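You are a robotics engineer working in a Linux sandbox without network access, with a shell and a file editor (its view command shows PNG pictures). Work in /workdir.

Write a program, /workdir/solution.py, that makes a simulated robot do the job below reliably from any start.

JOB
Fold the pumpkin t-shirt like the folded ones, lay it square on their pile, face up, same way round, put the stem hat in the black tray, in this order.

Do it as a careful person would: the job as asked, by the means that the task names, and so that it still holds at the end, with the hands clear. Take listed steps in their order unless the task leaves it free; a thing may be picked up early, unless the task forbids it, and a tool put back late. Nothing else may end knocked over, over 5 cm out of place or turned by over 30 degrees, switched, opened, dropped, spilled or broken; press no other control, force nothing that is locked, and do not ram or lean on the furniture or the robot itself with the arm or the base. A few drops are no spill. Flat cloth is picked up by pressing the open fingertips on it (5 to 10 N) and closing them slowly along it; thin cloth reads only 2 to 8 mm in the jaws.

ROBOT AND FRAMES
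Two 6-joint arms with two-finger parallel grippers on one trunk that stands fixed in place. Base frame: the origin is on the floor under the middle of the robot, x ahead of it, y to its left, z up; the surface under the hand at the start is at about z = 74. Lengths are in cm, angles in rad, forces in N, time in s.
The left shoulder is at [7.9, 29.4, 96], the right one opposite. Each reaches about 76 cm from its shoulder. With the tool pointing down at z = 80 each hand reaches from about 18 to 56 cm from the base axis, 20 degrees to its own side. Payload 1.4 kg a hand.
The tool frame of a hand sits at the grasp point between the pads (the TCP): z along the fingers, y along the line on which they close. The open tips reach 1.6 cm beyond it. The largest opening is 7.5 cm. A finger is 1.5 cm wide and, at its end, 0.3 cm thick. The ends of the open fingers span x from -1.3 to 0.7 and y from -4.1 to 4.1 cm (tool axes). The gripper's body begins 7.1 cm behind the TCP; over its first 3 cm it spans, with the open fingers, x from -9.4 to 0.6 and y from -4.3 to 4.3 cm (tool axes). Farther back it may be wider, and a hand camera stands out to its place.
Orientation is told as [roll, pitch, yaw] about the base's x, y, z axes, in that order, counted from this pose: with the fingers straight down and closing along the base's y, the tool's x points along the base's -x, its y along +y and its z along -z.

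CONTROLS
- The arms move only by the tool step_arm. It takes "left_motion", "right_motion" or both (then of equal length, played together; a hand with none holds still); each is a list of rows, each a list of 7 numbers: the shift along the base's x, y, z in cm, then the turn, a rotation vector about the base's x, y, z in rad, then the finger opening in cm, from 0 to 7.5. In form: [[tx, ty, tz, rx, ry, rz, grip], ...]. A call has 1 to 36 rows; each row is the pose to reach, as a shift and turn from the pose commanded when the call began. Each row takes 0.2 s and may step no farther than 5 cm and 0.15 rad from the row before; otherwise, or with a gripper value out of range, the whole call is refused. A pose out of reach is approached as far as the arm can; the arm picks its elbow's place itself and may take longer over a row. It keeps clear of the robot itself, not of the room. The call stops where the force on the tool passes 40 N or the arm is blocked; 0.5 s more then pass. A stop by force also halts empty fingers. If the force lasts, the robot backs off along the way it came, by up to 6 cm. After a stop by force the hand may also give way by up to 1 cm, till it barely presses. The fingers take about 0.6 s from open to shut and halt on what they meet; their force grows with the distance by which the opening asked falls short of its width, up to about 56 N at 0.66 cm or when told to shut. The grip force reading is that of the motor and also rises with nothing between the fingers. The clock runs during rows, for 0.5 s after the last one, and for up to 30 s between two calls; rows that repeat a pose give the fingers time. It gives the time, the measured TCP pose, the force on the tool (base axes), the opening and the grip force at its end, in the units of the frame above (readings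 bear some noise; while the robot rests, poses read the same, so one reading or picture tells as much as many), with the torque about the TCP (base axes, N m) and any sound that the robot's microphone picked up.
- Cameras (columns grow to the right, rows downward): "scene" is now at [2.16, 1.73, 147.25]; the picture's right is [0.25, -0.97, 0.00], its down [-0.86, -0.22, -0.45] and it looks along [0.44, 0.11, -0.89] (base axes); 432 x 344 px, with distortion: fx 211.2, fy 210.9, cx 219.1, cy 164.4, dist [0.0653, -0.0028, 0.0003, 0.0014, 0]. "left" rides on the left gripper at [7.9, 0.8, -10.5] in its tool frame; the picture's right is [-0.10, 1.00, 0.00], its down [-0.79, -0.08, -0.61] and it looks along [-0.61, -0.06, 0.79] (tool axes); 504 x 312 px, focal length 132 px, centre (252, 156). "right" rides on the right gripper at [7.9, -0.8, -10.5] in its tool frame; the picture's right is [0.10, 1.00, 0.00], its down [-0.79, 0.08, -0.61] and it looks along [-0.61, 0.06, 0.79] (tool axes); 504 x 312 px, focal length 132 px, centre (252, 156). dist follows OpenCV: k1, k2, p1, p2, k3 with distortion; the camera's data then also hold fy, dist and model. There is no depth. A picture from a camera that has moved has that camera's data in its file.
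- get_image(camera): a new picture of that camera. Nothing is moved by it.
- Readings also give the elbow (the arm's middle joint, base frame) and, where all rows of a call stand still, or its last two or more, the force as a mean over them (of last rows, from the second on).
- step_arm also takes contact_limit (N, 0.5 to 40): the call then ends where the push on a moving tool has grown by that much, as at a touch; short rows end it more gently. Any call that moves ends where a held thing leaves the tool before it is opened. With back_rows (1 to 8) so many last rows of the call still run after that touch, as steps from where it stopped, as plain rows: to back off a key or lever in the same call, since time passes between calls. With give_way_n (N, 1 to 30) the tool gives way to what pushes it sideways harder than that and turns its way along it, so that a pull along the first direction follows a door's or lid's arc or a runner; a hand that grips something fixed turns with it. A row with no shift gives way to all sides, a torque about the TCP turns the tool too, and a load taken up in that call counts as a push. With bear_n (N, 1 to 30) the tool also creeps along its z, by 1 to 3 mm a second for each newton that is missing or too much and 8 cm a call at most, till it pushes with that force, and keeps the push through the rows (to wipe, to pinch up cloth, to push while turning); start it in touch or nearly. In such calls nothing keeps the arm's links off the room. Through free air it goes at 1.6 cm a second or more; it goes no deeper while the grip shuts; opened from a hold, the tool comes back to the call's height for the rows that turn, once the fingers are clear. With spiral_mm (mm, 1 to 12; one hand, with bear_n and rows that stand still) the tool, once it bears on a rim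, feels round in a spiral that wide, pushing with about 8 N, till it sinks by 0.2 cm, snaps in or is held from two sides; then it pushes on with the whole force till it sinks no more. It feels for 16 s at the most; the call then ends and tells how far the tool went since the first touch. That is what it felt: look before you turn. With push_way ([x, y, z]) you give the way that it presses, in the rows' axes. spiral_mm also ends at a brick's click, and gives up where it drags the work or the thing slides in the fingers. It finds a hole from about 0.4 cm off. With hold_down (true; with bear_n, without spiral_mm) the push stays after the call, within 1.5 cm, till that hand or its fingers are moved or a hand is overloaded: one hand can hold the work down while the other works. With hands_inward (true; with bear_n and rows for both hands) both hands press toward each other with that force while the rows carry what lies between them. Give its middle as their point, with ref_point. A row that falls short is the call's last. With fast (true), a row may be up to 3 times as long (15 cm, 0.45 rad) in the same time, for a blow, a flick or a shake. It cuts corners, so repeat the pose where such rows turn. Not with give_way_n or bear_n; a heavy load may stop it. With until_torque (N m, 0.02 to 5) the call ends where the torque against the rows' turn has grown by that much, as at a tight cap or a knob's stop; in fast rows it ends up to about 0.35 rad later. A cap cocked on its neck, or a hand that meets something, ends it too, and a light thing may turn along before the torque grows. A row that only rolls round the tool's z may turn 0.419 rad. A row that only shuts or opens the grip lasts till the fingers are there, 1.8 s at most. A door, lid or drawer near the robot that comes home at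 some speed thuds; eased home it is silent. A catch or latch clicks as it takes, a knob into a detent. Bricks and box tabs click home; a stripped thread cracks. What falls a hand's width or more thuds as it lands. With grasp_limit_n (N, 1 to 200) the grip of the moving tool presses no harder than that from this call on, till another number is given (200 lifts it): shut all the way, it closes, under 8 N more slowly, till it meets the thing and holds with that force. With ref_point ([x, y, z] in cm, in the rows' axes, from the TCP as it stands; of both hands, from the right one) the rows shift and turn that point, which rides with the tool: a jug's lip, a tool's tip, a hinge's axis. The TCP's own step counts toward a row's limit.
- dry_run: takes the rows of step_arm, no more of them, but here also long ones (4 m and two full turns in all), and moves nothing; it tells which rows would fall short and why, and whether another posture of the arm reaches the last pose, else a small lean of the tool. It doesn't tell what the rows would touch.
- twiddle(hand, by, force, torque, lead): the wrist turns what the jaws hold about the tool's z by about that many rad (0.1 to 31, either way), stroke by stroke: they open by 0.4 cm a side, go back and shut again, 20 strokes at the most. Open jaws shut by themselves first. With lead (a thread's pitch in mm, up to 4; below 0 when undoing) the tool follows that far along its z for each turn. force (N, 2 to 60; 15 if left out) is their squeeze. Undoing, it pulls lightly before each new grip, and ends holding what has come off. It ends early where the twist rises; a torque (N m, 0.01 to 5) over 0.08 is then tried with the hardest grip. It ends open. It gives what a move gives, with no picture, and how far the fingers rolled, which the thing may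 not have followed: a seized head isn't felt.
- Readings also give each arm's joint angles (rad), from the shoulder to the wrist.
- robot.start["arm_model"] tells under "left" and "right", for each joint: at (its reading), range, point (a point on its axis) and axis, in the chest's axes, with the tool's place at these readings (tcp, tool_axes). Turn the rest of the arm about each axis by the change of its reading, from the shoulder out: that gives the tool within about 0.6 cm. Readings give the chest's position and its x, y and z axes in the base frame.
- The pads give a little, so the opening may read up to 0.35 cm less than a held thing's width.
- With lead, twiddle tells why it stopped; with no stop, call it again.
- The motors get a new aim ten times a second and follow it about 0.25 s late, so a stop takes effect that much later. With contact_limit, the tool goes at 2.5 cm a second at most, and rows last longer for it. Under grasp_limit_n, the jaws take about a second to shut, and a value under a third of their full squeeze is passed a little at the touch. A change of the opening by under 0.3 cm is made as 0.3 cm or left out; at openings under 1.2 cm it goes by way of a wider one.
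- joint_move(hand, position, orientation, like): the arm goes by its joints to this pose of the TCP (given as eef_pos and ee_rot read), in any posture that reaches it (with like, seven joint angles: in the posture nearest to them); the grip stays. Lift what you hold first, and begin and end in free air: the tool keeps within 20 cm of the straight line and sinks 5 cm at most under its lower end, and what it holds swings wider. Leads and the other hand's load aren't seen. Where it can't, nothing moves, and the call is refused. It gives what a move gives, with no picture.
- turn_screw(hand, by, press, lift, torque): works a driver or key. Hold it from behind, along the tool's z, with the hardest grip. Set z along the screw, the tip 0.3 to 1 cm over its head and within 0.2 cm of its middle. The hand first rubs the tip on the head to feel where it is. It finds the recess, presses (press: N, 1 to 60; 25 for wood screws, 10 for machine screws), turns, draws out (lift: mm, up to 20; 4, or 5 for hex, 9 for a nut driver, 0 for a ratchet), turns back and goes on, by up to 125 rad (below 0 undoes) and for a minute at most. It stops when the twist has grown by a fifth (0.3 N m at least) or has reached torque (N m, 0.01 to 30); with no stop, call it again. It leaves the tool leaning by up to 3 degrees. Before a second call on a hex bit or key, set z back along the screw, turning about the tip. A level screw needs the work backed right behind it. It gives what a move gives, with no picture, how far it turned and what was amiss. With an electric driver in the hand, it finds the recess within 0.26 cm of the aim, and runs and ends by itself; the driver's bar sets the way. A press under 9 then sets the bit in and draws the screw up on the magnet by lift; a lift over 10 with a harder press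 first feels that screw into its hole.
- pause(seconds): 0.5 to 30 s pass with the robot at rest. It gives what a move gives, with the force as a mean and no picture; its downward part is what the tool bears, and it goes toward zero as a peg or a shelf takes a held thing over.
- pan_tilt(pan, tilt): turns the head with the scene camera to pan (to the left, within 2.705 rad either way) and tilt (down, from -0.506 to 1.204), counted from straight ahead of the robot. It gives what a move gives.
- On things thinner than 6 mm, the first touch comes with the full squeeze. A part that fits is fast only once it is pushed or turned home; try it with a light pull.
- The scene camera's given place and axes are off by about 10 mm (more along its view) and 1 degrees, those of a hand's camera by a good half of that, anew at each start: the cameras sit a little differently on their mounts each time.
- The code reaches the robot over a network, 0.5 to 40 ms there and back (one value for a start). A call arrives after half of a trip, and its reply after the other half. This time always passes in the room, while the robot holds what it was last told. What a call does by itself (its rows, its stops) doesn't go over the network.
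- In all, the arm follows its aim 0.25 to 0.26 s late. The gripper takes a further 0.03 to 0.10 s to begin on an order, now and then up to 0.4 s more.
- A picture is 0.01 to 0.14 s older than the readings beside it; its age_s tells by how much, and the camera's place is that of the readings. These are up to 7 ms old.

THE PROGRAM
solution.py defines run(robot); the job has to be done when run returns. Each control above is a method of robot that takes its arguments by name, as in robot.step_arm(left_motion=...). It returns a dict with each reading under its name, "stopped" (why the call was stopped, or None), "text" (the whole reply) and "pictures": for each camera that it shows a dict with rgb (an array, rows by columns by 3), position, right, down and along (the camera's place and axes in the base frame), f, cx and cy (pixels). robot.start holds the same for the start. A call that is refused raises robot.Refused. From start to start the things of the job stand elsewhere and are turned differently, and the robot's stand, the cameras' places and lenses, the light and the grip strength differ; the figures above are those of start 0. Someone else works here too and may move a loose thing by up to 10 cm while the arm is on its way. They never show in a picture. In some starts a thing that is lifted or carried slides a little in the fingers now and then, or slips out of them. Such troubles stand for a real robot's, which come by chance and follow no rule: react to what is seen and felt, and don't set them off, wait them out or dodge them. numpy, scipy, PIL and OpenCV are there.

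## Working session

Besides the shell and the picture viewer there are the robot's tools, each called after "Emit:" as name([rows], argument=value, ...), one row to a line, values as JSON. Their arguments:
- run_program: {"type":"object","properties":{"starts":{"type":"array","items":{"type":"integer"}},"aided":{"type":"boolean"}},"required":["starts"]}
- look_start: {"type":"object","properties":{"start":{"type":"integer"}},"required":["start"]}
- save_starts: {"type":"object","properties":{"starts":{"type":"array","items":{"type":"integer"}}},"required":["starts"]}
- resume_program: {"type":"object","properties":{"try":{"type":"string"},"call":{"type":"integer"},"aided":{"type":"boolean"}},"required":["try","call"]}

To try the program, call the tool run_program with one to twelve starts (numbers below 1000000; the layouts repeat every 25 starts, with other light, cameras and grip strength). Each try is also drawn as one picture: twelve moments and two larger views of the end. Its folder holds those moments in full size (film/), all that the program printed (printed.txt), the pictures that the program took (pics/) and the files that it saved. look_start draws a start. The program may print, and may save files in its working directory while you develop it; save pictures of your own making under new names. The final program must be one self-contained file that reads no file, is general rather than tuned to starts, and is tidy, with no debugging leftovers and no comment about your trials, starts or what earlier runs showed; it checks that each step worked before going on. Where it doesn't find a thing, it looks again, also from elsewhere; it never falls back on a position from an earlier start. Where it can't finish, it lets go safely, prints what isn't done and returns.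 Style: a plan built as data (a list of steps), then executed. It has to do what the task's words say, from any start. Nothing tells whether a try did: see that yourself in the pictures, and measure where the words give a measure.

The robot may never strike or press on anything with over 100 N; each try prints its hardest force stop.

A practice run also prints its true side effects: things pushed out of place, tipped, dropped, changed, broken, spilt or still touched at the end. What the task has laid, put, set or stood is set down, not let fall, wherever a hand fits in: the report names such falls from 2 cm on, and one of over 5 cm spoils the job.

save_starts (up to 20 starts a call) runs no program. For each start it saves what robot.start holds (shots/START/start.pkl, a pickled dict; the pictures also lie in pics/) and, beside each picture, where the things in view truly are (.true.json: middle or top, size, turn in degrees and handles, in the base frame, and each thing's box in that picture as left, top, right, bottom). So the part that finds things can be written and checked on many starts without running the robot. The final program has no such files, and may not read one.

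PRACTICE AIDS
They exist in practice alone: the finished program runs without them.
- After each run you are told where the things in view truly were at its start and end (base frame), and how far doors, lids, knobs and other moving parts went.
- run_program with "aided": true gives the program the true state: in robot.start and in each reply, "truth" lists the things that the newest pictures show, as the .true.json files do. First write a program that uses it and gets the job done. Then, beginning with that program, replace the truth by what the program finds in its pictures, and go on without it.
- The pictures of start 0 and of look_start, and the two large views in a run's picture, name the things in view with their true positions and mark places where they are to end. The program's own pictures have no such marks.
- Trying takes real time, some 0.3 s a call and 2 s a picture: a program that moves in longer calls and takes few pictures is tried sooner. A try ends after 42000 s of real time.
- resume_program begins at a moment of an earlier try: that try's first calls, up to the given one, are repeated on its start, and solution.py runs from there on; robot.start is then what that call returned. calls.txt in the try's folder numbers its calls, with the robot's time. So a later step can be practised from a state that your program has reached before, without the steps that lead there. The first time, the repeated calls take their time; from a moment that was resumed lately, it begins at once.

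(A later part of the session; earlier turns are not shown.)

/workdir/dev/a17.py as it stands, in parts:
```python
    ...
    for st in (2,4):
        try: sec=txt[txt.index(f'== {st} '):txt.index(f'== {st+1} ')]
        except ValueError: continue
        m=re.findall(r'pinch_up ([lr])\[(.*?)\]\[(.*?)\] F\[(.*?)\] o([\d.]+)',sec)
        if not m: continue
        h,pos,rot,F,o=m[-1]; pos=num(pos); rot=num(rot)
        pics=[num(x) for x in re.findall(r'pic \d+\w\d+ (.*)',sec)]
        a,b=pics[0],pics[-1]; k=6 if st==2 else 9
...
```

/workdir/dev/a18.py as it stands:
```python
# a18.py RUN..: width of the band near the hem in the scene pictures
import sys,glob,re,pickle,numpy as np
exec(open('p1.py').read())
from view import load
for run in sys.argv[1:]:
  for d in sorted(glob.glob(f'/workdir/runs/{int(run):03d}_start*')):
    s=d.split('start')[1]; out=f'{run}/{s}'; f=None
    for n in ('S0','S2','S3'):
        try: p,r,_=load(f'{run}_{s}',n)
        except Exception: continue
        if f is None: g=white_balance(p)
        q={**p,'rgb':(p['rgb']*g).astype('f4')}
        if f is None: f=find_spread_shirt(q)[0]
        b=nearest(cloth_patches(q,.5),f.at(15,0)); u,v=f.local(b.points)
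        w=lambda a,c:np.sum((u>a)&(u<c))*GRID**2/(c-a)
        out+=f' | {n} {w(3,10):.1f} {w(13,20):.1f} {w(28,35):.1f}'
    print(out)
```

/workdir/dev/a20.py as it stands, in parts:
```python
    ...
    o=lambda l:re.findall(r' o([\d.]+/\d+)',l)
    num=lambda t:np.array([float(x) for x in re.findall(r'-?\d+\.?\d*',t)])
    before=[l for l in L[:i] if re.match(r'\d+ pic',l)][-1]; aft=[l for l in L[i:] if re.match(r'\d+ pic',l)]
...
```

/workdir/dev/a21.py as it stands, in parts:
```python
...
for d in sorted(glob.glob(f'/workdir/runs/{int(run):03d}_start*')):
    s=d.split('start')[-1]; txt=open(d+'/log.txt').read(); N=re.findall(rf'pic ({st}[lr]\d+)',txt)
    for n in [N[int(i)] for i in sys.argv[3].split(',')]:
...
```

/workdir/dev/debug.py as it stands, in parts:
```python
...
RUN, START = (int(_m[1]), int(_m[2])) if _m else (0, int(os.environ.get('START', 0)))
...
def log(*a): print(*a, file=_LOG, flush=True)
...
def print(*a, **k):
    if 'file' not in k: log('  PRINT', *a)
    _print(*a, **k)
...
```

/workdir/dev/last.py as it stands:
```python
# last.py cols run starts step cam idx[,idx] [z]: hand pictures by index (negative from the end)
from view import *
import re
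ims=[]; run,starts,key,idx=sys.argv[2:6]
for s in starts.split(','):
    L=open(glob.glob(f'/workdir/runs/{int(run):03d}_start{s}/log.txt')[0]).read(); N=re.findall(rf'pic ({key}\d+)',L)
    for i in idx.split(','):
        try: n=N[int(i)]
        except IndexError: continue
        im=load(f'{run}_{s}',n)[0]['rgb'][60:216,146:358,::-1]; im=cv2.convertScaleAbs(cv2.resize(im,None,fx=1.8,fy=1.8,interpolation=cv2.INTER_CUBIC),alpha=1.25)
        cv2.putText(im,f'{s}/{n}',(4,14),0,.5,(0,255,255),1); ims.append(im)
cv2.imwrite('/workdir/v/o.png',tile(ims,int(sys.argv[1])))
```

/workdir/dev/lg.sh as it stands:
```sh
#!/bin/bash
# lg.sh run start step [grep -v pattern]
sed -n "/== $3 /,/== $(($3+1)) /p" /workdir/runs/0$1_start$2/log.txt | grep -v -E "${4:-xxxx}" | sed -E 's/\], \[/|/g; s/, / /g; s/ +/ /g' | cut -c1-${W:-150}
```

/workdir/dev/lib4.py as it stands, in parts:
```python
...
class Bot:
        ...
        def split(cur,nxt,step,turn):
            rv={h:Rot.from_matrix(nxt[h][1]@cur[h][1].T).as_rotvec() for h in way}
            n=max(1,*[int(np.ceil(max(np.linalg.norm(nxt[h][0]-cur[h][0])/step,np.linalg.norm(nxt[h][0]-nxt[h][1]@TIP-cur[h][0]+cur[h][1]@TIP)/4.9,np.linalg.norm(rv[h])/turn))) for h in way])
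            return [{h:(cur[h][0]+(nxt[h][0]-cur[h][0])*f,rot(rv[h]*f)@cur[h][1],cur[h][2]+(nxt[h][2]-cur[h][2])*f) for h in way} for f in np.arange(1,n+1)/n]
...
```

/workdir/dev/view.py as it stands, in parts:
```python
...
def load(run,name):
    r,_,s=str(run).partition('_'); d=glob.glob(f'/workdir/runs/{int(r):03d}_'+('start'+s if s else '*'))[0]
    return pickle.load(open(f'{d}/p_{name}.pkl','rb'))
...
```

View /workdir/v/o.png

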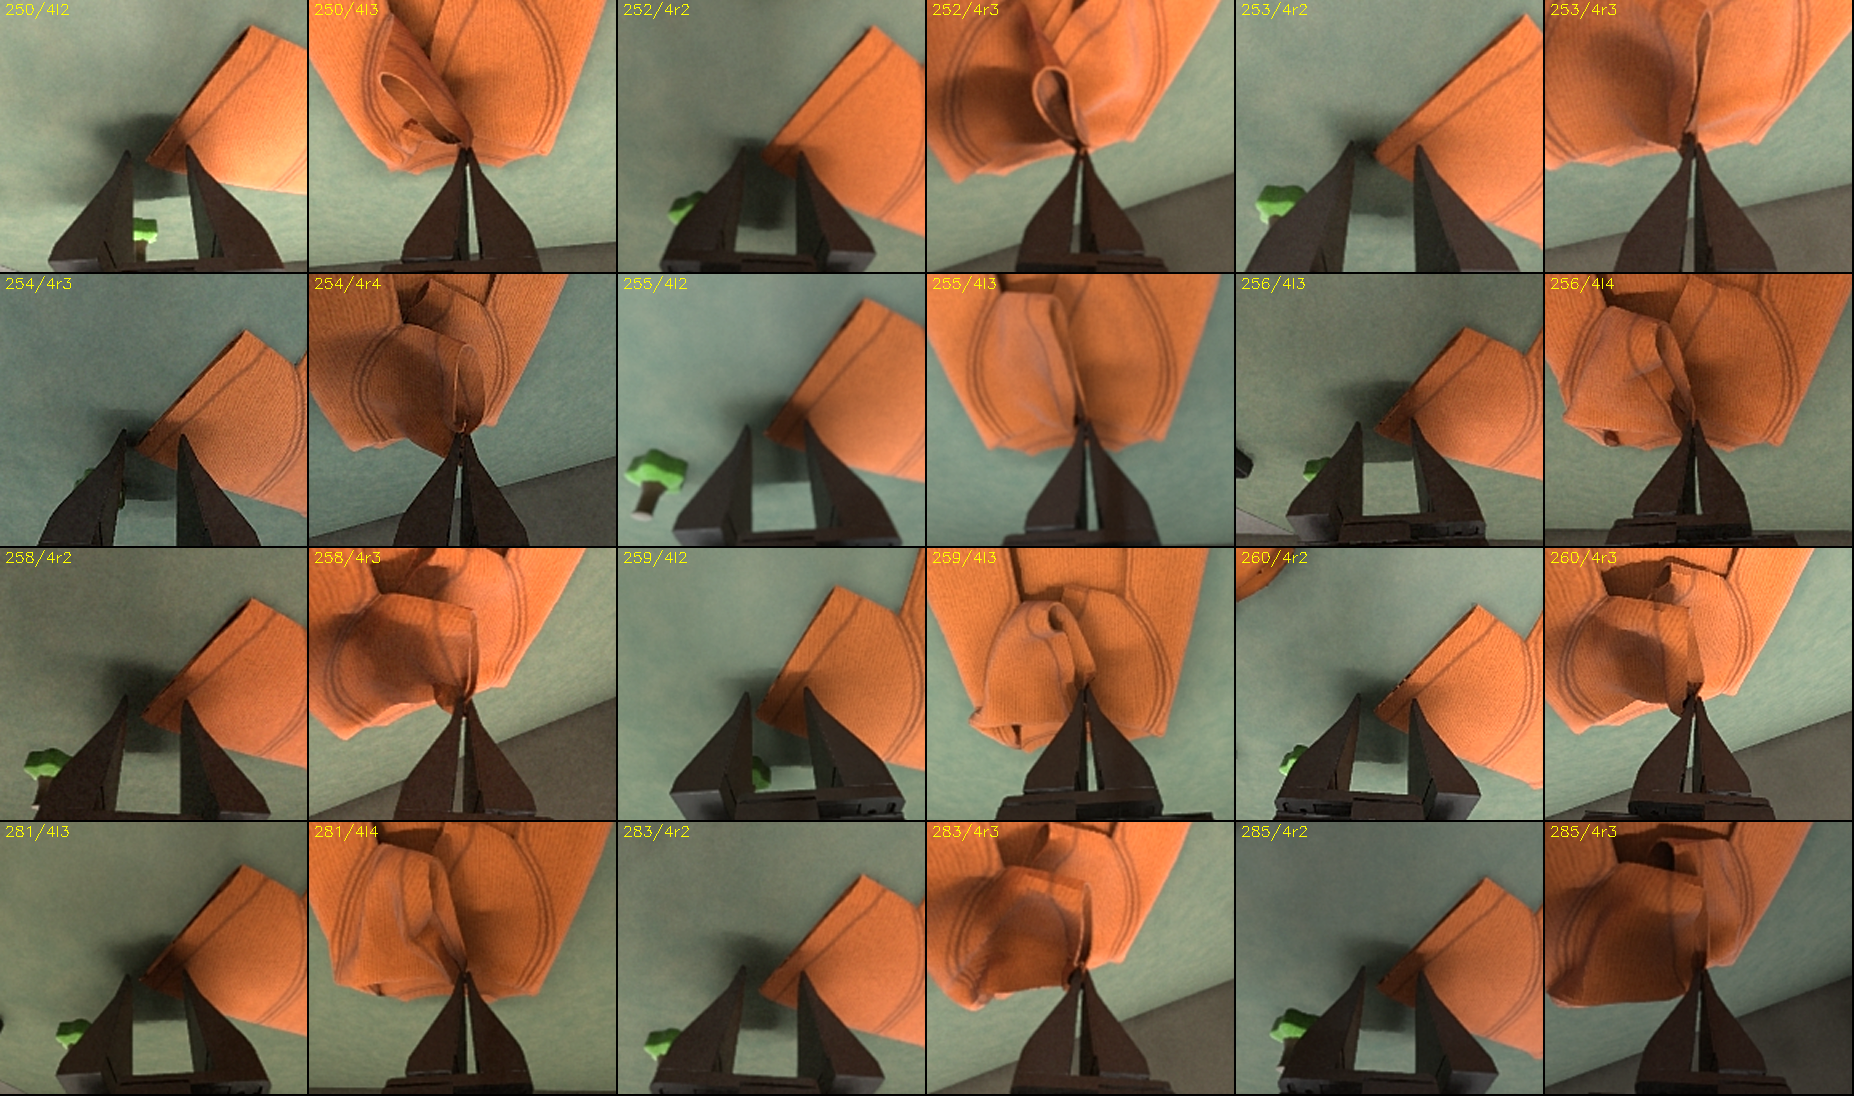

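```bash
cd /workdir/dev; sed -i "s/for n in ('S0','S2','S3'):/for n in ('S0','S2','S4'):/" a18.py; python3 a18.py 31; cat > a22.py <<'E'
# a22.py RUN: sleeve tip relative to the nape: after the swing, before release, after release
from view import *
import re
num=lambda t:np.array([float(x) for x in re.findall(r'-?\d+\.?\d*',t)])
for run in sys.argv[1:]:
 for st in ((2,4) if int(run)>30 else (2,3)):
  for d in sorted(glob.glob(f'/workdir/runs/{int(run):03d}_start*')):
    s=d.split('start')[-1]; txt=open(d+'/log.txt').read()
    a=num(re.findall(r'pic 0s0 (.*)',txt)[0]); u=a[12:14]-(a[0:2]+a[3:5])/2; u/=np.linalg.norm(u); sd=1 if st==2 else -1; v=-sd*np.array([-u[1],u[0]])
    sec=txt[txt.index(f'== {st} '):txt.index(f'== {st+1} ')]
    if ' swing ' not in sec: continue
    P=[num(x) for x in re.findall(r'pic \d+\w\d+ (.*)',sec[sec.index(' swing '):])]; k=6 if st==2 else 9
    g=lambda p:'%5.1f,%4.1f,%4.1f'%((p[k:k+2]-p[12:14])@u+38.5,(p[k:k+2]-p[12:14])@v,p[k+2]-74)
    m=re.findall(r'pinch_up ([lr])\[(.*?)\]\[(.*?)\] F\[(.*?)\] o([\d.]+)',sec)[-1]
    print(run,s,st,m[0],'o',m[4],'| swung',g(P[0]),'| held',g(P[-3]),'| lying',g(P[-1]),'| top %.1f'%(P[-1][15]-74),'nape dv %.1f'%((P[-1][12:14]-num(re.findall(r'pic \d+\w\d+ (.*)',sec)[0])[12:14])@v))
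E
python3 a22.py 31 30
```

```text
31/250 | S0 29.9 30.0 41.8 | S2 24.5 24.4 31.2 | S4 18.0 17.9 17.9
31/252 | S0 30.0 30.0 41.7 | S2 24.4 24.5 31.5 | S4 17.8 18.1 18.8
31/253 | S0 30.1 30.3 42.6 | S2 24.6 24.6 31.9 | S4 18.0 18.5 19.4
31/254 | S0 30.2 30.1 42.3 | S2 24.5 24.4 30.8 | S4 18.0 17.6 17.4
31/255 | S0 30.7 30.7 42.9 | S2 25.0 24.9 31.5 | S4 19.0 19.0 19.1
31/256 | S0 30.0 30.0 41.8 | S2 24.5 24.2 30.8 | S4 18.9 18.8 19.3
31/258 | S0 30.2 30.2 41.8 | S2 24.6 24.5 30.6 | S4 17.9 17.9 18.0
31/259 | S0 29.4 29.5 41.3 | S2 23.9 23.9 30.9 | S4 17.3 17.3 18.1
31/260 | S0 30.5 30.6 43.1 | S2 24.3 24.6 31.2 | S4 18.7 18.5 11.2
31/281 | S0 30.1 30.2 42.3 | S2 24.5 24.7 31.6 | S4 18.8 18.6 18.6
31/283 | S0 30.4 30.6 42.6 | S2 24.7 24.6 31.1 | S4 17.8 17.9 17.9
31/285 | S0 30.1 30.0 41.5 | S2 24.3 24.4 30.7 | S4 17.8 17.5 11.9
31 250 2 l o 0.2 | swung  31.4,-1.7, 4.4 | held  32.1,-0.6, 4.2 | lying  30.8, 2.4, 1.4 | top 2.2 nape dv -1.7
31 252 2 l o 0.22 | swung  31.1,-1.0, 4.9 | held  32.0, 0.2, 4.4 | lying  30.4, 2.3, 1.5 | top 2.2 nape dv -1.6
31 253 2 l o 0.27 | swung  31.6,-1.2, 5.5 | held  32.0,-0.5, 5.0 | lying  30.9, 2.1, 1.5 | top 2.2 nape dv -1.3
31 254 2 l o 0.23 | swung  31.0,-0.3, 6.1 | held  31.2, 0.3, 5.7 | lying  30.5, 3.7, 1.3 | top 2.2 nape dv -1.3
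31 255 2 l o 0.22 | swung  31.0,-1.4, 3.9 | held  31.9, 0.2, 3.6 | lying  30.5, 2.5, 1.8 | top 2.5 nape dv -1.2
31 256 2 l o 0.23 | swung  31.0,-1.6, 4.0 | held  32.0, 0.1, 3.3 | lying  31.4, 2.2, 1.1 | top 2.7 nape dv -1.0
31 258 2 l o 0.26 | swung  31.0,-0.7, 6.6 | held  31.0,-0.7, 6.6 | lying  30.2, 3.8, 1.3 | top 2.3 nape dv -1.2
31 259 2 l o 0.2 | swung  31.5,-1.5, 4.9 | held  32.8, 0.6, 4.6 | lying  31.6, 2.7, 1.4 | top 2.4 nape dv -1.4
31 260 2 l o 0.2 | swung  31.5,-1.7, 4.6 | held  32.1,-0.7, 4.4 | lying  30.8, 3.3, 1.8 | top 2.3 nape dv -1.0
31 281 2 l o 0.22 | swung  31.6,-1.8, 4.0 | held  33.0, 0.0, 3.7 | lying  31.0, 3.2, 1.6 | top 2.4 nape dv -1.6
31 283 2 l o 0.2 | swung  31.1,-1.0, 4.9 | held  32.5, 1.2, 4.5 | lying  31.0, 3.6, 1.4 | top 2.4 nape dv -1.3
31 285 2 l o 0.17 | swung  30.0,-1.5, 4.9 | held  30.6,-0.3, 4.7 | lying  28.8, 0.8, 3.4 | top 4.3 nape dv -1.7
31 250 4 l o 0.2 | swung  30.6,-2.6, 5.6 | held  32.4, 0.4, 5.5 | lying  30.2, 4.4, 2.0 | top 3.7 nape dv -1.3
31 252 4 r o 0.2 | swung  30.8,-1.8, 5.8 | held  32.6, 0.7, 4.9 | lying  30.9, 3.8, 2.6 | top 2.9 nape dv -1.1
31 253 4 r o 0.18 | swung  30.5,-2.4, 5.3 | held  32.5, 0.5, 4.5 | lying  31.0, 2.9, 3.2 | top 3.2 nape dv -1.1
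31 254 4 r o 0.27 | swung  28.7,-0.7, 8.8 | held  29.9, 1.3, 8.3 | lying  30.5, 6.2, 1.5 | top 2.3 nape dv -1.6
31 255 4 l o 0.16 | swung  31.5,-1.2, 5.2 | held  32.5, 1.0, 5.2 | lying  30.8, 3.5, 2.3 | top 2.6 nape dv -1.7
31 256 4 l o 0.15 | swung  30.1,-2.4, 4.4 | held  32.0, 0.4, 4.2 | lying  30.7, 0.8, 2.7 | top 3.8 nape dv -1.7
31 258 4 r o 0.27 | swung  30.6,-1.8, 5.1 | held  32.4, 0.5, 4.9 | lying  30.7, 3.5, 2.5 | top 2.8 nape dv -0.8
31 259 4 l o 0.18 | swung  29.9,-0.5, 5.9 | held  30.7, 1.3, 5.6 | lying  30.8, 2.7, 2.6 | top 4.2 nape dv -1.7
31 260 4 r o 0.17 | swung  29.9,-2.1, 5.4 | held  31.9, 0.7, 5.5 | lying  30.3, 3.3, 2.3 | top 2.5 nape dv -1.0
31 281 4 l o 0.17 | swung  29.6,-2.0, 5.0 | held  31.8, 0.9, 4.6 | lying  31.6, 2.0, 1.9 | top 4.0 nape dv -1.3
31 283 4 r o 0.17 | swung  30.1,-2.5, 5.7 | held  31.5,-0.2, 5.2 | lying  30.9, 2.7, 2.5 | top 4.4 nape dv -1.2
31 285 4 r o 0.17 | swung  30.3,-1.4, 5.5 | held  32.3, 1.2, 5.4 | lying  31.4, 1.3, 4.9 | top 5.0 nape dv -1.4
30 200 2 l o 0.21 | swung  32.2,-1.1, 4.7 | held  32.2,-1.1, 4.7 | lying  30.4, 2.5, 1.5 | top 2.0 nape dv -1.4
30 201 2 l o 0.18 | swung  32.3,-0.7, 4.2 | held  32.3,-0.7, 4.2 | lying  31.1, 2.7, 1.5 | top 2.0 nape dv -1.8
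30 202 2 l o 0.27 | swung  32.8, 0.5, 6.1 | held  32.8, 0.5, 6.1 | lying  32.3, 4.6, 1.8 | top 2.6 nape dv -1.3
30 205 2 l o 0.17 | swung  32.4,-0.5, 4.8 | held  32.4,-0.5, 4.8 | lying  30.6, 2.7, 1.7 | top 2.4 nape dv -1.3
30 206 2 l o 0.22 | swung  32.2,-0.3, 5.0 | held  32.2,-0.3, 5.0 | lying  29.8, 4.6, 1.4 | top 2.7 nape dv -1.3
30 207 2 l o 0.19 | swung  31.8,-1.0, 4.0 | held  31.8,-1.0, 4.0 | lying  30.0, 2.6, 1.7 | top 2.0 nape dv -1.3
30 208 2 l o 0.26 | swung  31.8, 0.0, 6.5 | held  31.8, 0.0, 6.5 | lying  32.0, 4.2, 1.2 | top 2.8 nape dv -1.4
30 209 2 l o 0.24 | swung  32.1, 0.2, 5.5 | held  32.1, 0.2, 5.5 | lying  31.8, 4.2, 1.5 | top 2.7 nape dv -1.6
30 210 2 l o 0.18 | swung  31.6,-0.6, 5.7 | held  31.6,-0.6, 5.7 | lying  31.1, 5.3, 1.9 | top 2.2 nape dv -0.8
30 231 2 l o 0.21 | swung  31.8,-0.6, 5.3 | held  31.8,-0.6, 5.3 | lying  25.0, 1.6, 2.6 | top 2.6 nape dv -2.0
30 233 2 l o 0.24 | swung  31.6, 0.2, 6.5 | held  31.6, 0.2, 6.5 | lying  31.7, 4.6, 1.1 | top 2.6 nape dv -1.7
30 235 2 l o 0.17 | swung  31.4,-0.0, 6.0 | held  31.4,-0.0, 6.0 | lying  29.6, 3.5, 2.8 | top 3.2 nape dv -2.0
30 200 3 l o 0.24 | swung  31.1,-0.7, 4.7 | held  31.1,-0.7, 4.7 | lying  30.7, 2.2, 2.8 | top 2.8 nape dv -1.7
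30 201 3 l o 0.23 | swung  30.8,-0.3, 5.6 | held  30.8,-0.3, 5.6 | lying  30.9, 4.0, 1.8 | top 2.4 nape dv -1.6
30 202 3 l o 0.18 | swung  30.3,-0.7, 4.8 | held  30.3,-0.7, 4.8 | lying  29.1, 3.3, 3.0 | top 4.1 nape dv -2.2
30 205 3 l o 0.2 | swung  31.4,-0.1, 4.8 | held  31.4,-0.1, 4.8 | lying  30.1, 3.3, 3.4 | top 3.4 nape dv -1.6
30 206 3 l o 0.16 | swung  30.5,-0.8, 4.2 | held  30.5,-0.8, 4.2 | lying  30.0,-0.6, 3.6 | top 4.4 nape dv -1.7
30 207 3 l o 0.31 | swung  31.4,-0.6, 5.3 | held  31.4,-0.6, 5.3 | lying  30.9, 2.2, 2.2 | top 2.9 nape dv -1.7
30 208 3 l o 0.17 | swung  31.0,-0.6, 5.3 | held  31.0,-0.6, 5.3 | lying  30.3, 3.6, 1.9 | top 4.5 nape dv -2.0
30 209 3 l o 0.21 | swung  31.3, 0.5, 5.7 | held  31.3, 0.5, 5.7 | lying  30.5, 3.7, 2.2 | top 2.9 nape dv -1.7
30 210 3 l o 0.16 | swung  31.5, 0.2, 6.2 | held  31.5, 0.2, 6.2 | lying  32.4, 0.2, 2.3 | top 3.6 nape dv -2.6
30 231 3 l o 0.15 | swung  32.0,-1.7, 5.4 | held  32.0,-1.7, 5.4 | lying  29.4, 1.1, 4.7 | top 4.8 nape dv -1.5
30 233 3 l o 0.16 | swung  28.9,-2.1, 6.7 | held  28.9,-2.1, 6.7 | lying  25.5, 1.9, 3.0 | top 4.1 nape dv -2.1
30 235 3 l o 0.13 | swung  26.4,-2.6, 6.5 | held  26.4,-2.6, 6.5 | lying  25.0,-2.8, 4.0 | top 5.4 nape dv -1.7
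```

```bash
cd /workdir/dev; python3 last.py 6 31 250,252,255,260,281,285 12l 0,1,2 ; cp ../v/o.png ../v/o2.png; K=10 python3 fin.py 6 31/250,252,254,255,281,285 13s0;  W=230 ./lg.sh 31 252 12 "rise|park|match"; W=230 ./lg.sh 31 260 12 "rise|park|match"
```

```text
== 12 lay it on the pile (call 143) bias [-1.8 -0.9]
144 [165] carry l[44.6 14.7 95.6][5 -34 -99] F[-1 -1 -1] o0.84/33 r[42.5 4.9 95.8][-6 -33 87] F[2 2 0] o0.84/31 
145 [169] carry l[17.7 -19.1 95.8][4 -32 -93] F[1 -2 1] o0.84/32 r[18.4 -29.7 95.9][-8 -22 88] F[1 0 0] o0.84/31 
146 pic 12l0 [[18.0 -18.9 96.8|18.5 -27.1 97.0|17.9 -20.2 91.3|19.5 -25.9 92.7]] [16.5 -23.9 94.6] 98.2
147 pic 12r0 [[18.0 -18.9 96.8|18.5 -27.2 97.0|17.9 -20.2 91.3|19.5 -26.0 92.7]] [16.5 -23.9 94.6] 98.2
148 [172] carry l[29.2 -18.7 85.9][-5 -33 -88] F[-1 2 0] o0.84/32 r[29.7 -29.6 83.9][5 -33 88] F[-1 1 1] o0.84/31 
149 [174] carry l[32.9 -18.8 81.7][-8 -33 -85] F[-1 1 1] o0.84/33 r[33.5 -29.2 80.8][9 -32 86] F[-1 0 0] o0.84/31 
150 pic 12l1 [[33.4 -18.6 83.0|34.4 -27.3 83.1|30.8 -19.8 79.3|31.9 -25.7 79.2]] [31.8 -23.8 81.5] 83.9
151 [177] release l[39.9 -16.7 86. ][11 -32 -96] F[1 -2 0] o2.46/0 r[40.6 -31.3 85.2][-10 -32 96] F[0 0 -2] o2.45/0 
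152 pic 12l2 [[42.9 -15.2 82.0|42.4 -25.0 76.1|37.9 -17.7 78.9|38.3 -24.0 78.9]] [40.8 -21.7 81.2] 84.6
153 [178] let_fall l[37.1 -10.2 89.2][12 -32 -96] F[2 -2 0] o2.45/0 r[38.1 -37.2 88.5][-10 -31 91] F[2 -1 0] o2.45/0 
 > after: True shirt [29.13 15.03] 2.3 box [44.53 10.18] -6.0 [21.06 18.41 1. ]
== 13 set it square on the pile (call 153) bias [-1.8 -0.9]
== 12 lay it on the pile (call 156) bias [-1.7 -1.5]
157 [183] carry l[43.1 13.2 95.5][5 -34 -94] F[-1 0 -2] o0.74/15 r[42.7 1.8 95.9][-6 -33 92] F[2 2 -1] o0.83/53 
158 [187] carry l[20.1 -14.7 96.1][4 -33 -91] F[0 -2 -1] o0.74/15 r[20.3 -26.2 95.9][-5 -33 94] F[0 0 0] o0.83/52 
159 pic 12l0 [[20.0 -13.2 97.0|20.3 -26.7 96.6|19.9 -16.6 93.4|20.8 -23.4 93.9]] [18.7 -20.3 95.6] 98.6
160 pic 12r0 [[20.0 -13.2 97.0|20.3 -26.7 96.6|19.9 -16.6 93.4|20.8 -23.4 93.9]] [18.7 -20.3 95.6] 98.6
161 [190] carry l[31.7 -14. 85.3][-5 -34 -85] F[-2 1 -1] o0.73/15 r[31.2 -25.5 84.3][5 -34 90] F[-2 1 0] o0.82/52 
162 [192] carry l[35.5 -14.2 81.9][-9 -34 -83] F[-2 0 0] o0.73/15 r[35.2 -25.6 80.8][9 -34 87] F[-1 1 0] o0.82/52 
163 pic 12l1 [[35.7 -12.6 82.7|35.5 -26.0 81.5|33.8 -16.1 79.6|34.8 -22.6 79.0]] [33.9 -19.8 81.5] 84.2
164 [195] release l[43.7 -11.5 85.9][12 -32 -94] F[2 -2 0] o2.54/0 r[43. -27.8 85.1][-11 -32 98] F[0 0 -1] o2.54/0 
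165 pic 12l2 [[38.7 -12.5 78.5|37.9 -26.1 78.7|33.9 -15.9 79.1|35.0 -22.6 78.6]] [41.5 -19.7 78.2] 81.3
166 [196] let_fall l[40.3 -5.4 89.4][12 -32 -94] F[2 -2 0] o2.54/0 r[40.3 -33.8 88.4][-10 -32 97] F[1 -1 -1] o2.54/0 
 > after: True shirt [29.17 15.4 ] -1.3 box [43.67 8.63] -1.0 [21.99 18.36 1. ]
== 13 set it square on the pile (call 166) bias [-1.7 -1.5]
```

View /workdir/v/o2.png

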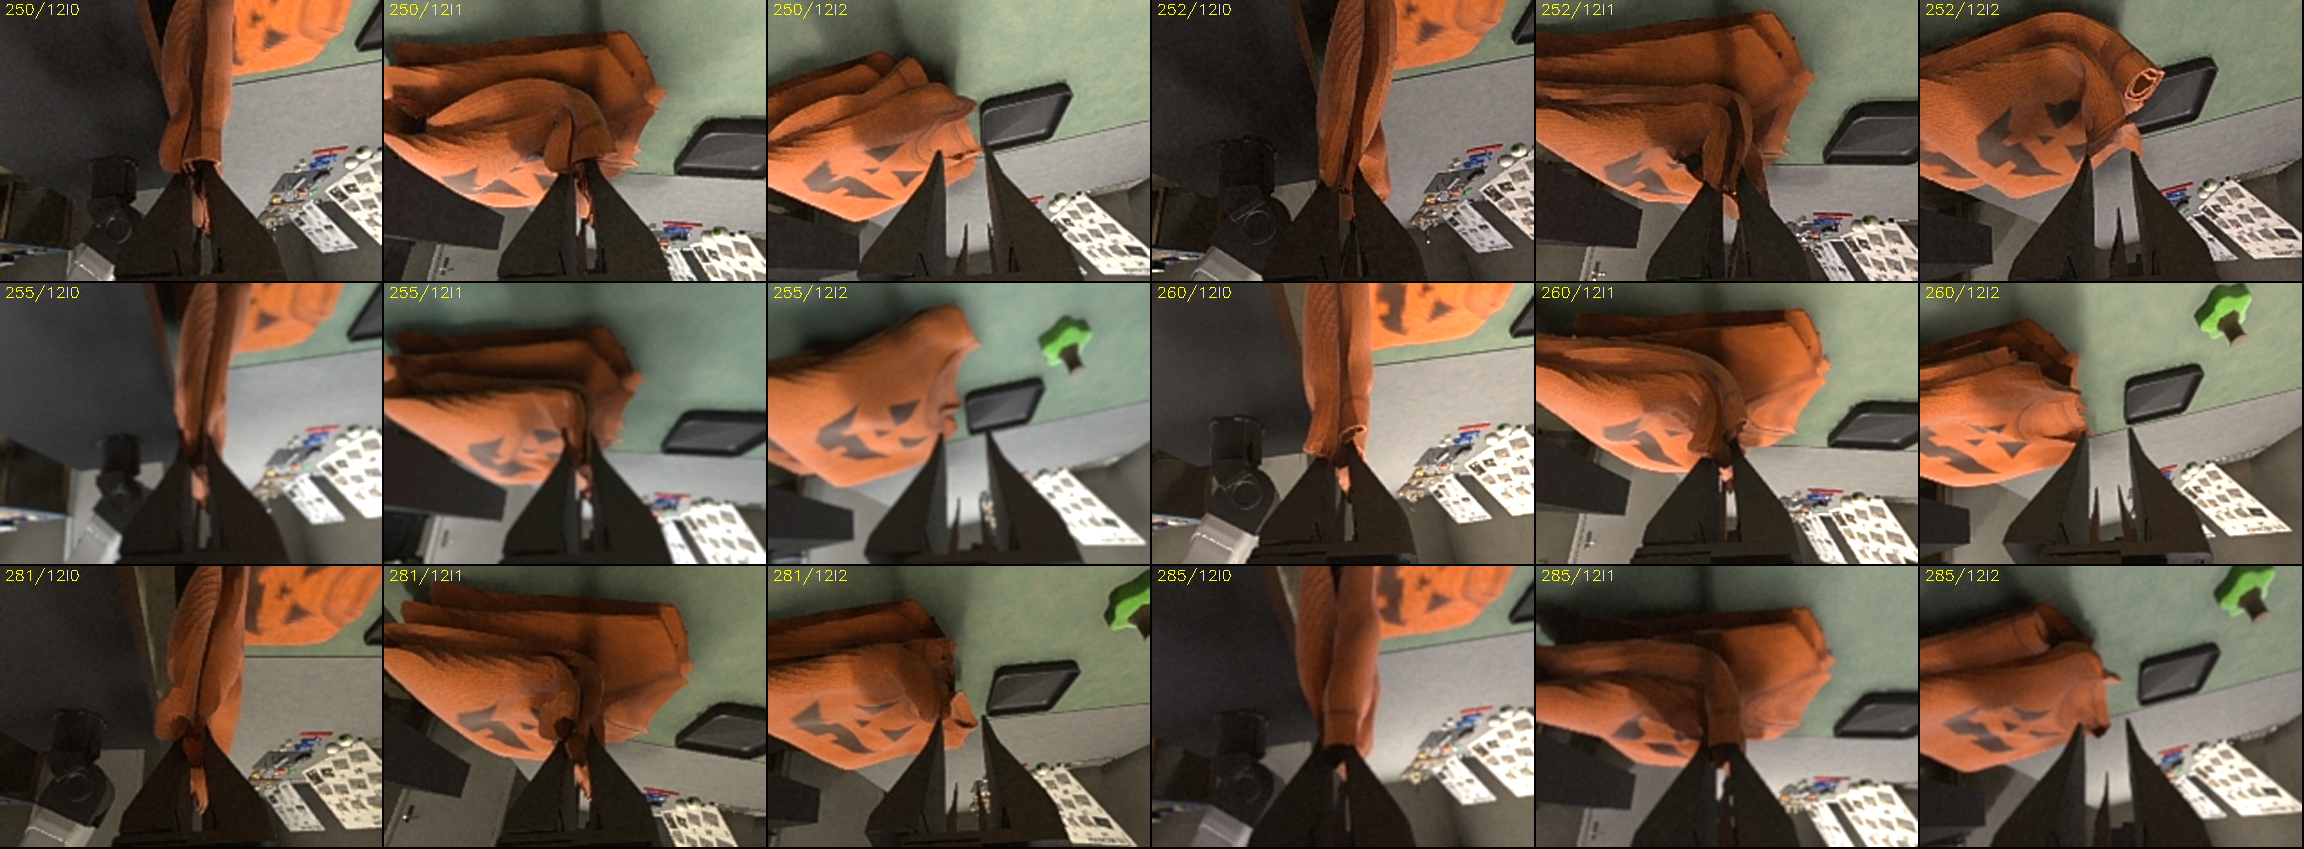

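View /workdir/v/o.png

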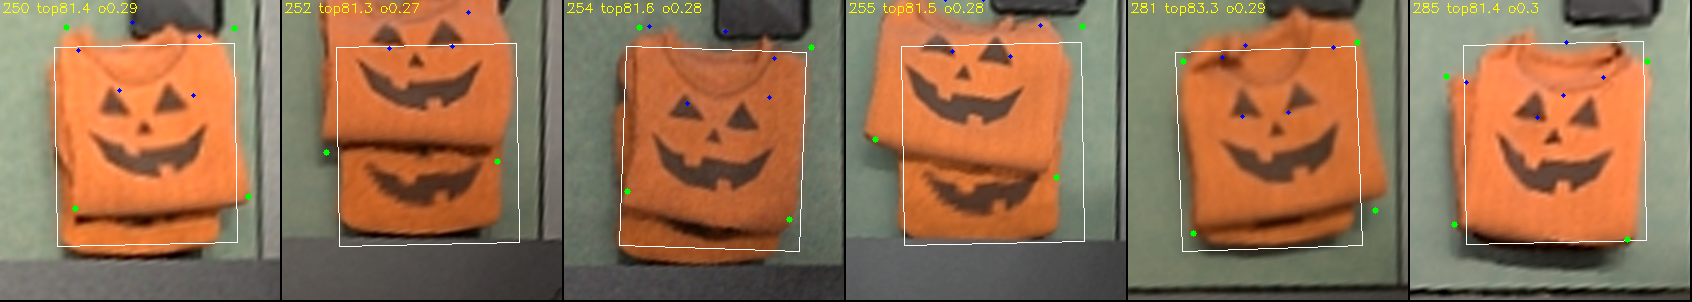

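```bash
cd /workdir/dev; cat > a23.py <<'E'
# a23.py RUN..: match_face estimate vs the true box of the laid shirt (pile frame)
from view import *
import re
E=[]
for run in sys.argv[1:]:
  st=13 if int(run)>30 else 12
  for d in sorted(glob.glob(f'/workdir/runs/{int(run):03d}_start*')):
    s=d.split('start')[-1]; txt=open(d+'/log.txt').read()
    for name,a,b,t,q in re.findall(rf'pic ({st}s\d+) .*\n  > match_face shift \[ *([-\d.]+) +([-\d.]+) *\] turn ([-\d.]+) q([\d.]+)',txt):
        p,r,_=load(f'{run}_{s}',name); P=[t for t in load(f'{run}_{s}','S0')[1]['truth'] if t['name'].startswith('folded')]; T=[t for t in r['truth'] if t['name']=='pumpkin t-shirt'][0]
        P=max(P,key=lambda t:t['centre'][2]); c=np.array(P['centre']); an=np.radians(P['yaw']+90); R=np.array([[np.cos(an),np.sin(an)],[-np.sin(an),np.cos(an)]])
        f=lambda q:(np.array(q)[...,:2]-c[:2])@R.T
        C=f(T['corners']); C=np.array([C[np.argmax(C@w)] for w in ((-1,1),(-1,-1),(1,1),(1,-1))]); n=f(T['neck'])
        u=(C[:2,0].mean()+n[0]+1.25)/2; v=C[:,1].mean()
        t1=np.degrees(np.arctan2(C[2:,1].mean()-C[:2,1].mean(),C[2:,0].mean()-C[:2,0].mean())); t2=np.degrees(np.arctan2(C[1::2,0].mean()-C[::2,0].mean(),C[::2,1].mean()-C[1::2,1].mean()))
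        if float(q)<.8 or abs(v)>2.5: continue
        print(run,s,name,'pile y %.0f'%c[1],'est %.1f %.1f %3.0f'%(float(a)+.5,float(b),float(t)),'| true %.1f %.1f sides %3.0f ends %3.0f'%(u,v,t1,t2),'q',q); E.append((u-float(a)-.5,v-float(b),(t1+t2)/2-float(t),c[1]))
E=np.array(E); print('true-est mean',E.mean(0).round(2),'sd',E.std(0).round(2),'slope v on y',np.polyfit(E[:,3],E[:,1],1).round(3))
E
python3 a23.py 30 31
```

```text
30 200 12s0 pile y -17 est 1.1 2.0  -4 | true 1.7 1.1 sides  -3 ends  -2 q 0.98
30 200 12s1 pile y -17 est 0.6 0.3  -2 | true 1.1 -0.2 sides   1 ends   0 q 0.97
30 201 12s0 pile y -11 est 3.7 2.1 -10 | true 4.0 1.1 sides  -7 ends  -6 q 0.99
30 201 12s1 pile y -11 est -0.2 0.2   2 | true 0.5 -0.2 sides  -0 ends  -0 q 0.97
30 202 12s0 pile y -22 est 3.4 -0.9   3 | true 3.0 -0.8 sides  -2 ends  -0 q 0.97
30 202 12s1 pile y -22 est -0.1 0.2   0 | true -0.2 -0.3 sides  -7 ends  -4 q 0.97
30 205 12s0 pile y -15 est 5.0 1.9 -12 | true 4.3 0.4 sides -10 ends -10 q 0.90
30 205 12s1 pile y -15 est -0.8 -0.4  -2 | true -0.5 -1.8 sides  -2 ends  -2 q 0.95
30 206 12s0 pile y -16 est -0.3 -0.3  -5 | true -0.3 0.1 sides   1 ends   1 q 0.97
30 206 12s1 pile y -16 est 0.1 0.2  -1 | true -0.2 0.1 sides   2 ends   2 q 0.97
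30 207 12s0 pile y -12 est 4.5 2.2   1 | true 3.2 1.2 sides   1 ends   3 q 0.97
30 207 12s1 pile y -12 est 0.1 0.1  -4 | true -0.7 -0.6 sides  -1 ends  -1 q 0.96
30 208 12s0 pile y -19 est 1.1 0.2  12 | true 0.7 -0.8 sides   6 ends   9 q 0.98
30 208 12s1 pile y -19 est 0.2 0.0   2 | true -0.2 -1.0 sides   1 ends   2 q 0.97
30 210 12s0 pile y -20 est 5.1 0.5  -2 | true 2.7 -0.3 sides  -6 ends  -3 q 0.96
30 210 12s1 pile y -20 est -0.7 0.4  -1 | true -0.9 -0.4 sides  -3 ends  -6 q 0.98
30 231 12s0 pile y -16 est 1.4 -1.0  15 | true 0.5 -1.8 sides  10 ends   6 q 0.92
30 231 12s1 pile y -16 est -0.0 0.1   0 | true -0.6 -0.7 sides  -4 ends  -9 q 0.93
30 233 12s0 pile y -19 est 1.3 1.0  -3 | true 0.2 0.6 sides  -7 ends  -3 q 0.96
30 233 12s1 pile y -19 est 0.1 -0.1  -5 | true -0.6 -0.5 sides  -5 ends   1 q 0.96
31 250 13s0 pile y -17 est 4.2 0.3   1 | true 3.9 -1.0 sides   3 ends   1 q 0.95
31 250 13s1 pile y -17 est -0.2 0.0   1 | true -0.1 -1.0 sides   4 ends   1 q 0.97
31 252 13s0 pile y -22 est 8.5 1.6  -2 | true 7.9 1.2 sides  -3 ends  -3 q 0.98
31 252 13s1 pile y -22 est -0.9 0.5   5 | true -0.1 -0.3 sides   1 ends  -0 q 0.98
31 254 13s0 pile y -24 est 3.7 0.3  -6 | true 3.7 -0.3 sides  -4 ends  -6 q 0.97
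31 254 13s1 pile y -24 est -0.2 -0.1   1 | true 0.1 -0.5 sides   3 ends  -3 q 0.98
31 255 13s0 pile y -15 est 8.2 2.1 -12 | true 7.2 1.4 sides -10 ends -12 q 0.97
31 255 13s1 pile y -15 est -1.2 0.3   3 | true -0.7 -0.9 sides  -4 ends  -4 q 0.96
31 256 13s0 pile y -16 est -2.4 0.2   8 | true -2.5 -0.0 sides   8 ends   7 q 0.95
31 256 13s1 pile y -16 est -0.4 -0.4  -2 | true -1.2 0.0 sides   3 ends  -0 q 0.97
31 258 13s0 pile y -19 est 0.9 0.4  -2 | true 0.5 -0.5 sides   1 ends   2 q 0.97
31 260 13s0 pile y -20 est 0.2 1.1   1 | true -0.2 0.2 sides  -1 ends   1 q 0.98
31 281 13s0 pile y -16 est 2.5 0.3   4 | true 2.2 -0.8 sides   3 ends   5 q 0.97
31 281 13s1 pile y -16 est -0.1 0.1  -3 | true 0.1 -1.4 sides  -3 ends  -3 q 0.98
31 283 13s0 pile y -19 est -2.9 0.5   4 | true -2.6 -0.4 sides   8 ends   5 q 0.95
31 283 13s1 pile y -19 est -0.3 -0.1   1 | true -0.4 -0.1 sides   9 ends   8 q 0.96
31 285 13s0 pile y -20 est 2.3 1.2 -10 | true 1.3 1.2 sides  -3 ends  -1 q 0.97
31 285 13s1 pile y -20 est 0.2 -0.2   1 | true -0.6 0.2 sides   3 ends   7 q 0.96
true-est mean [ -0.3   -0.65   0.09 -17.55] sd [0.63 0.49 3.74 3.23] slope v on y [-0.043 -1.394]
```

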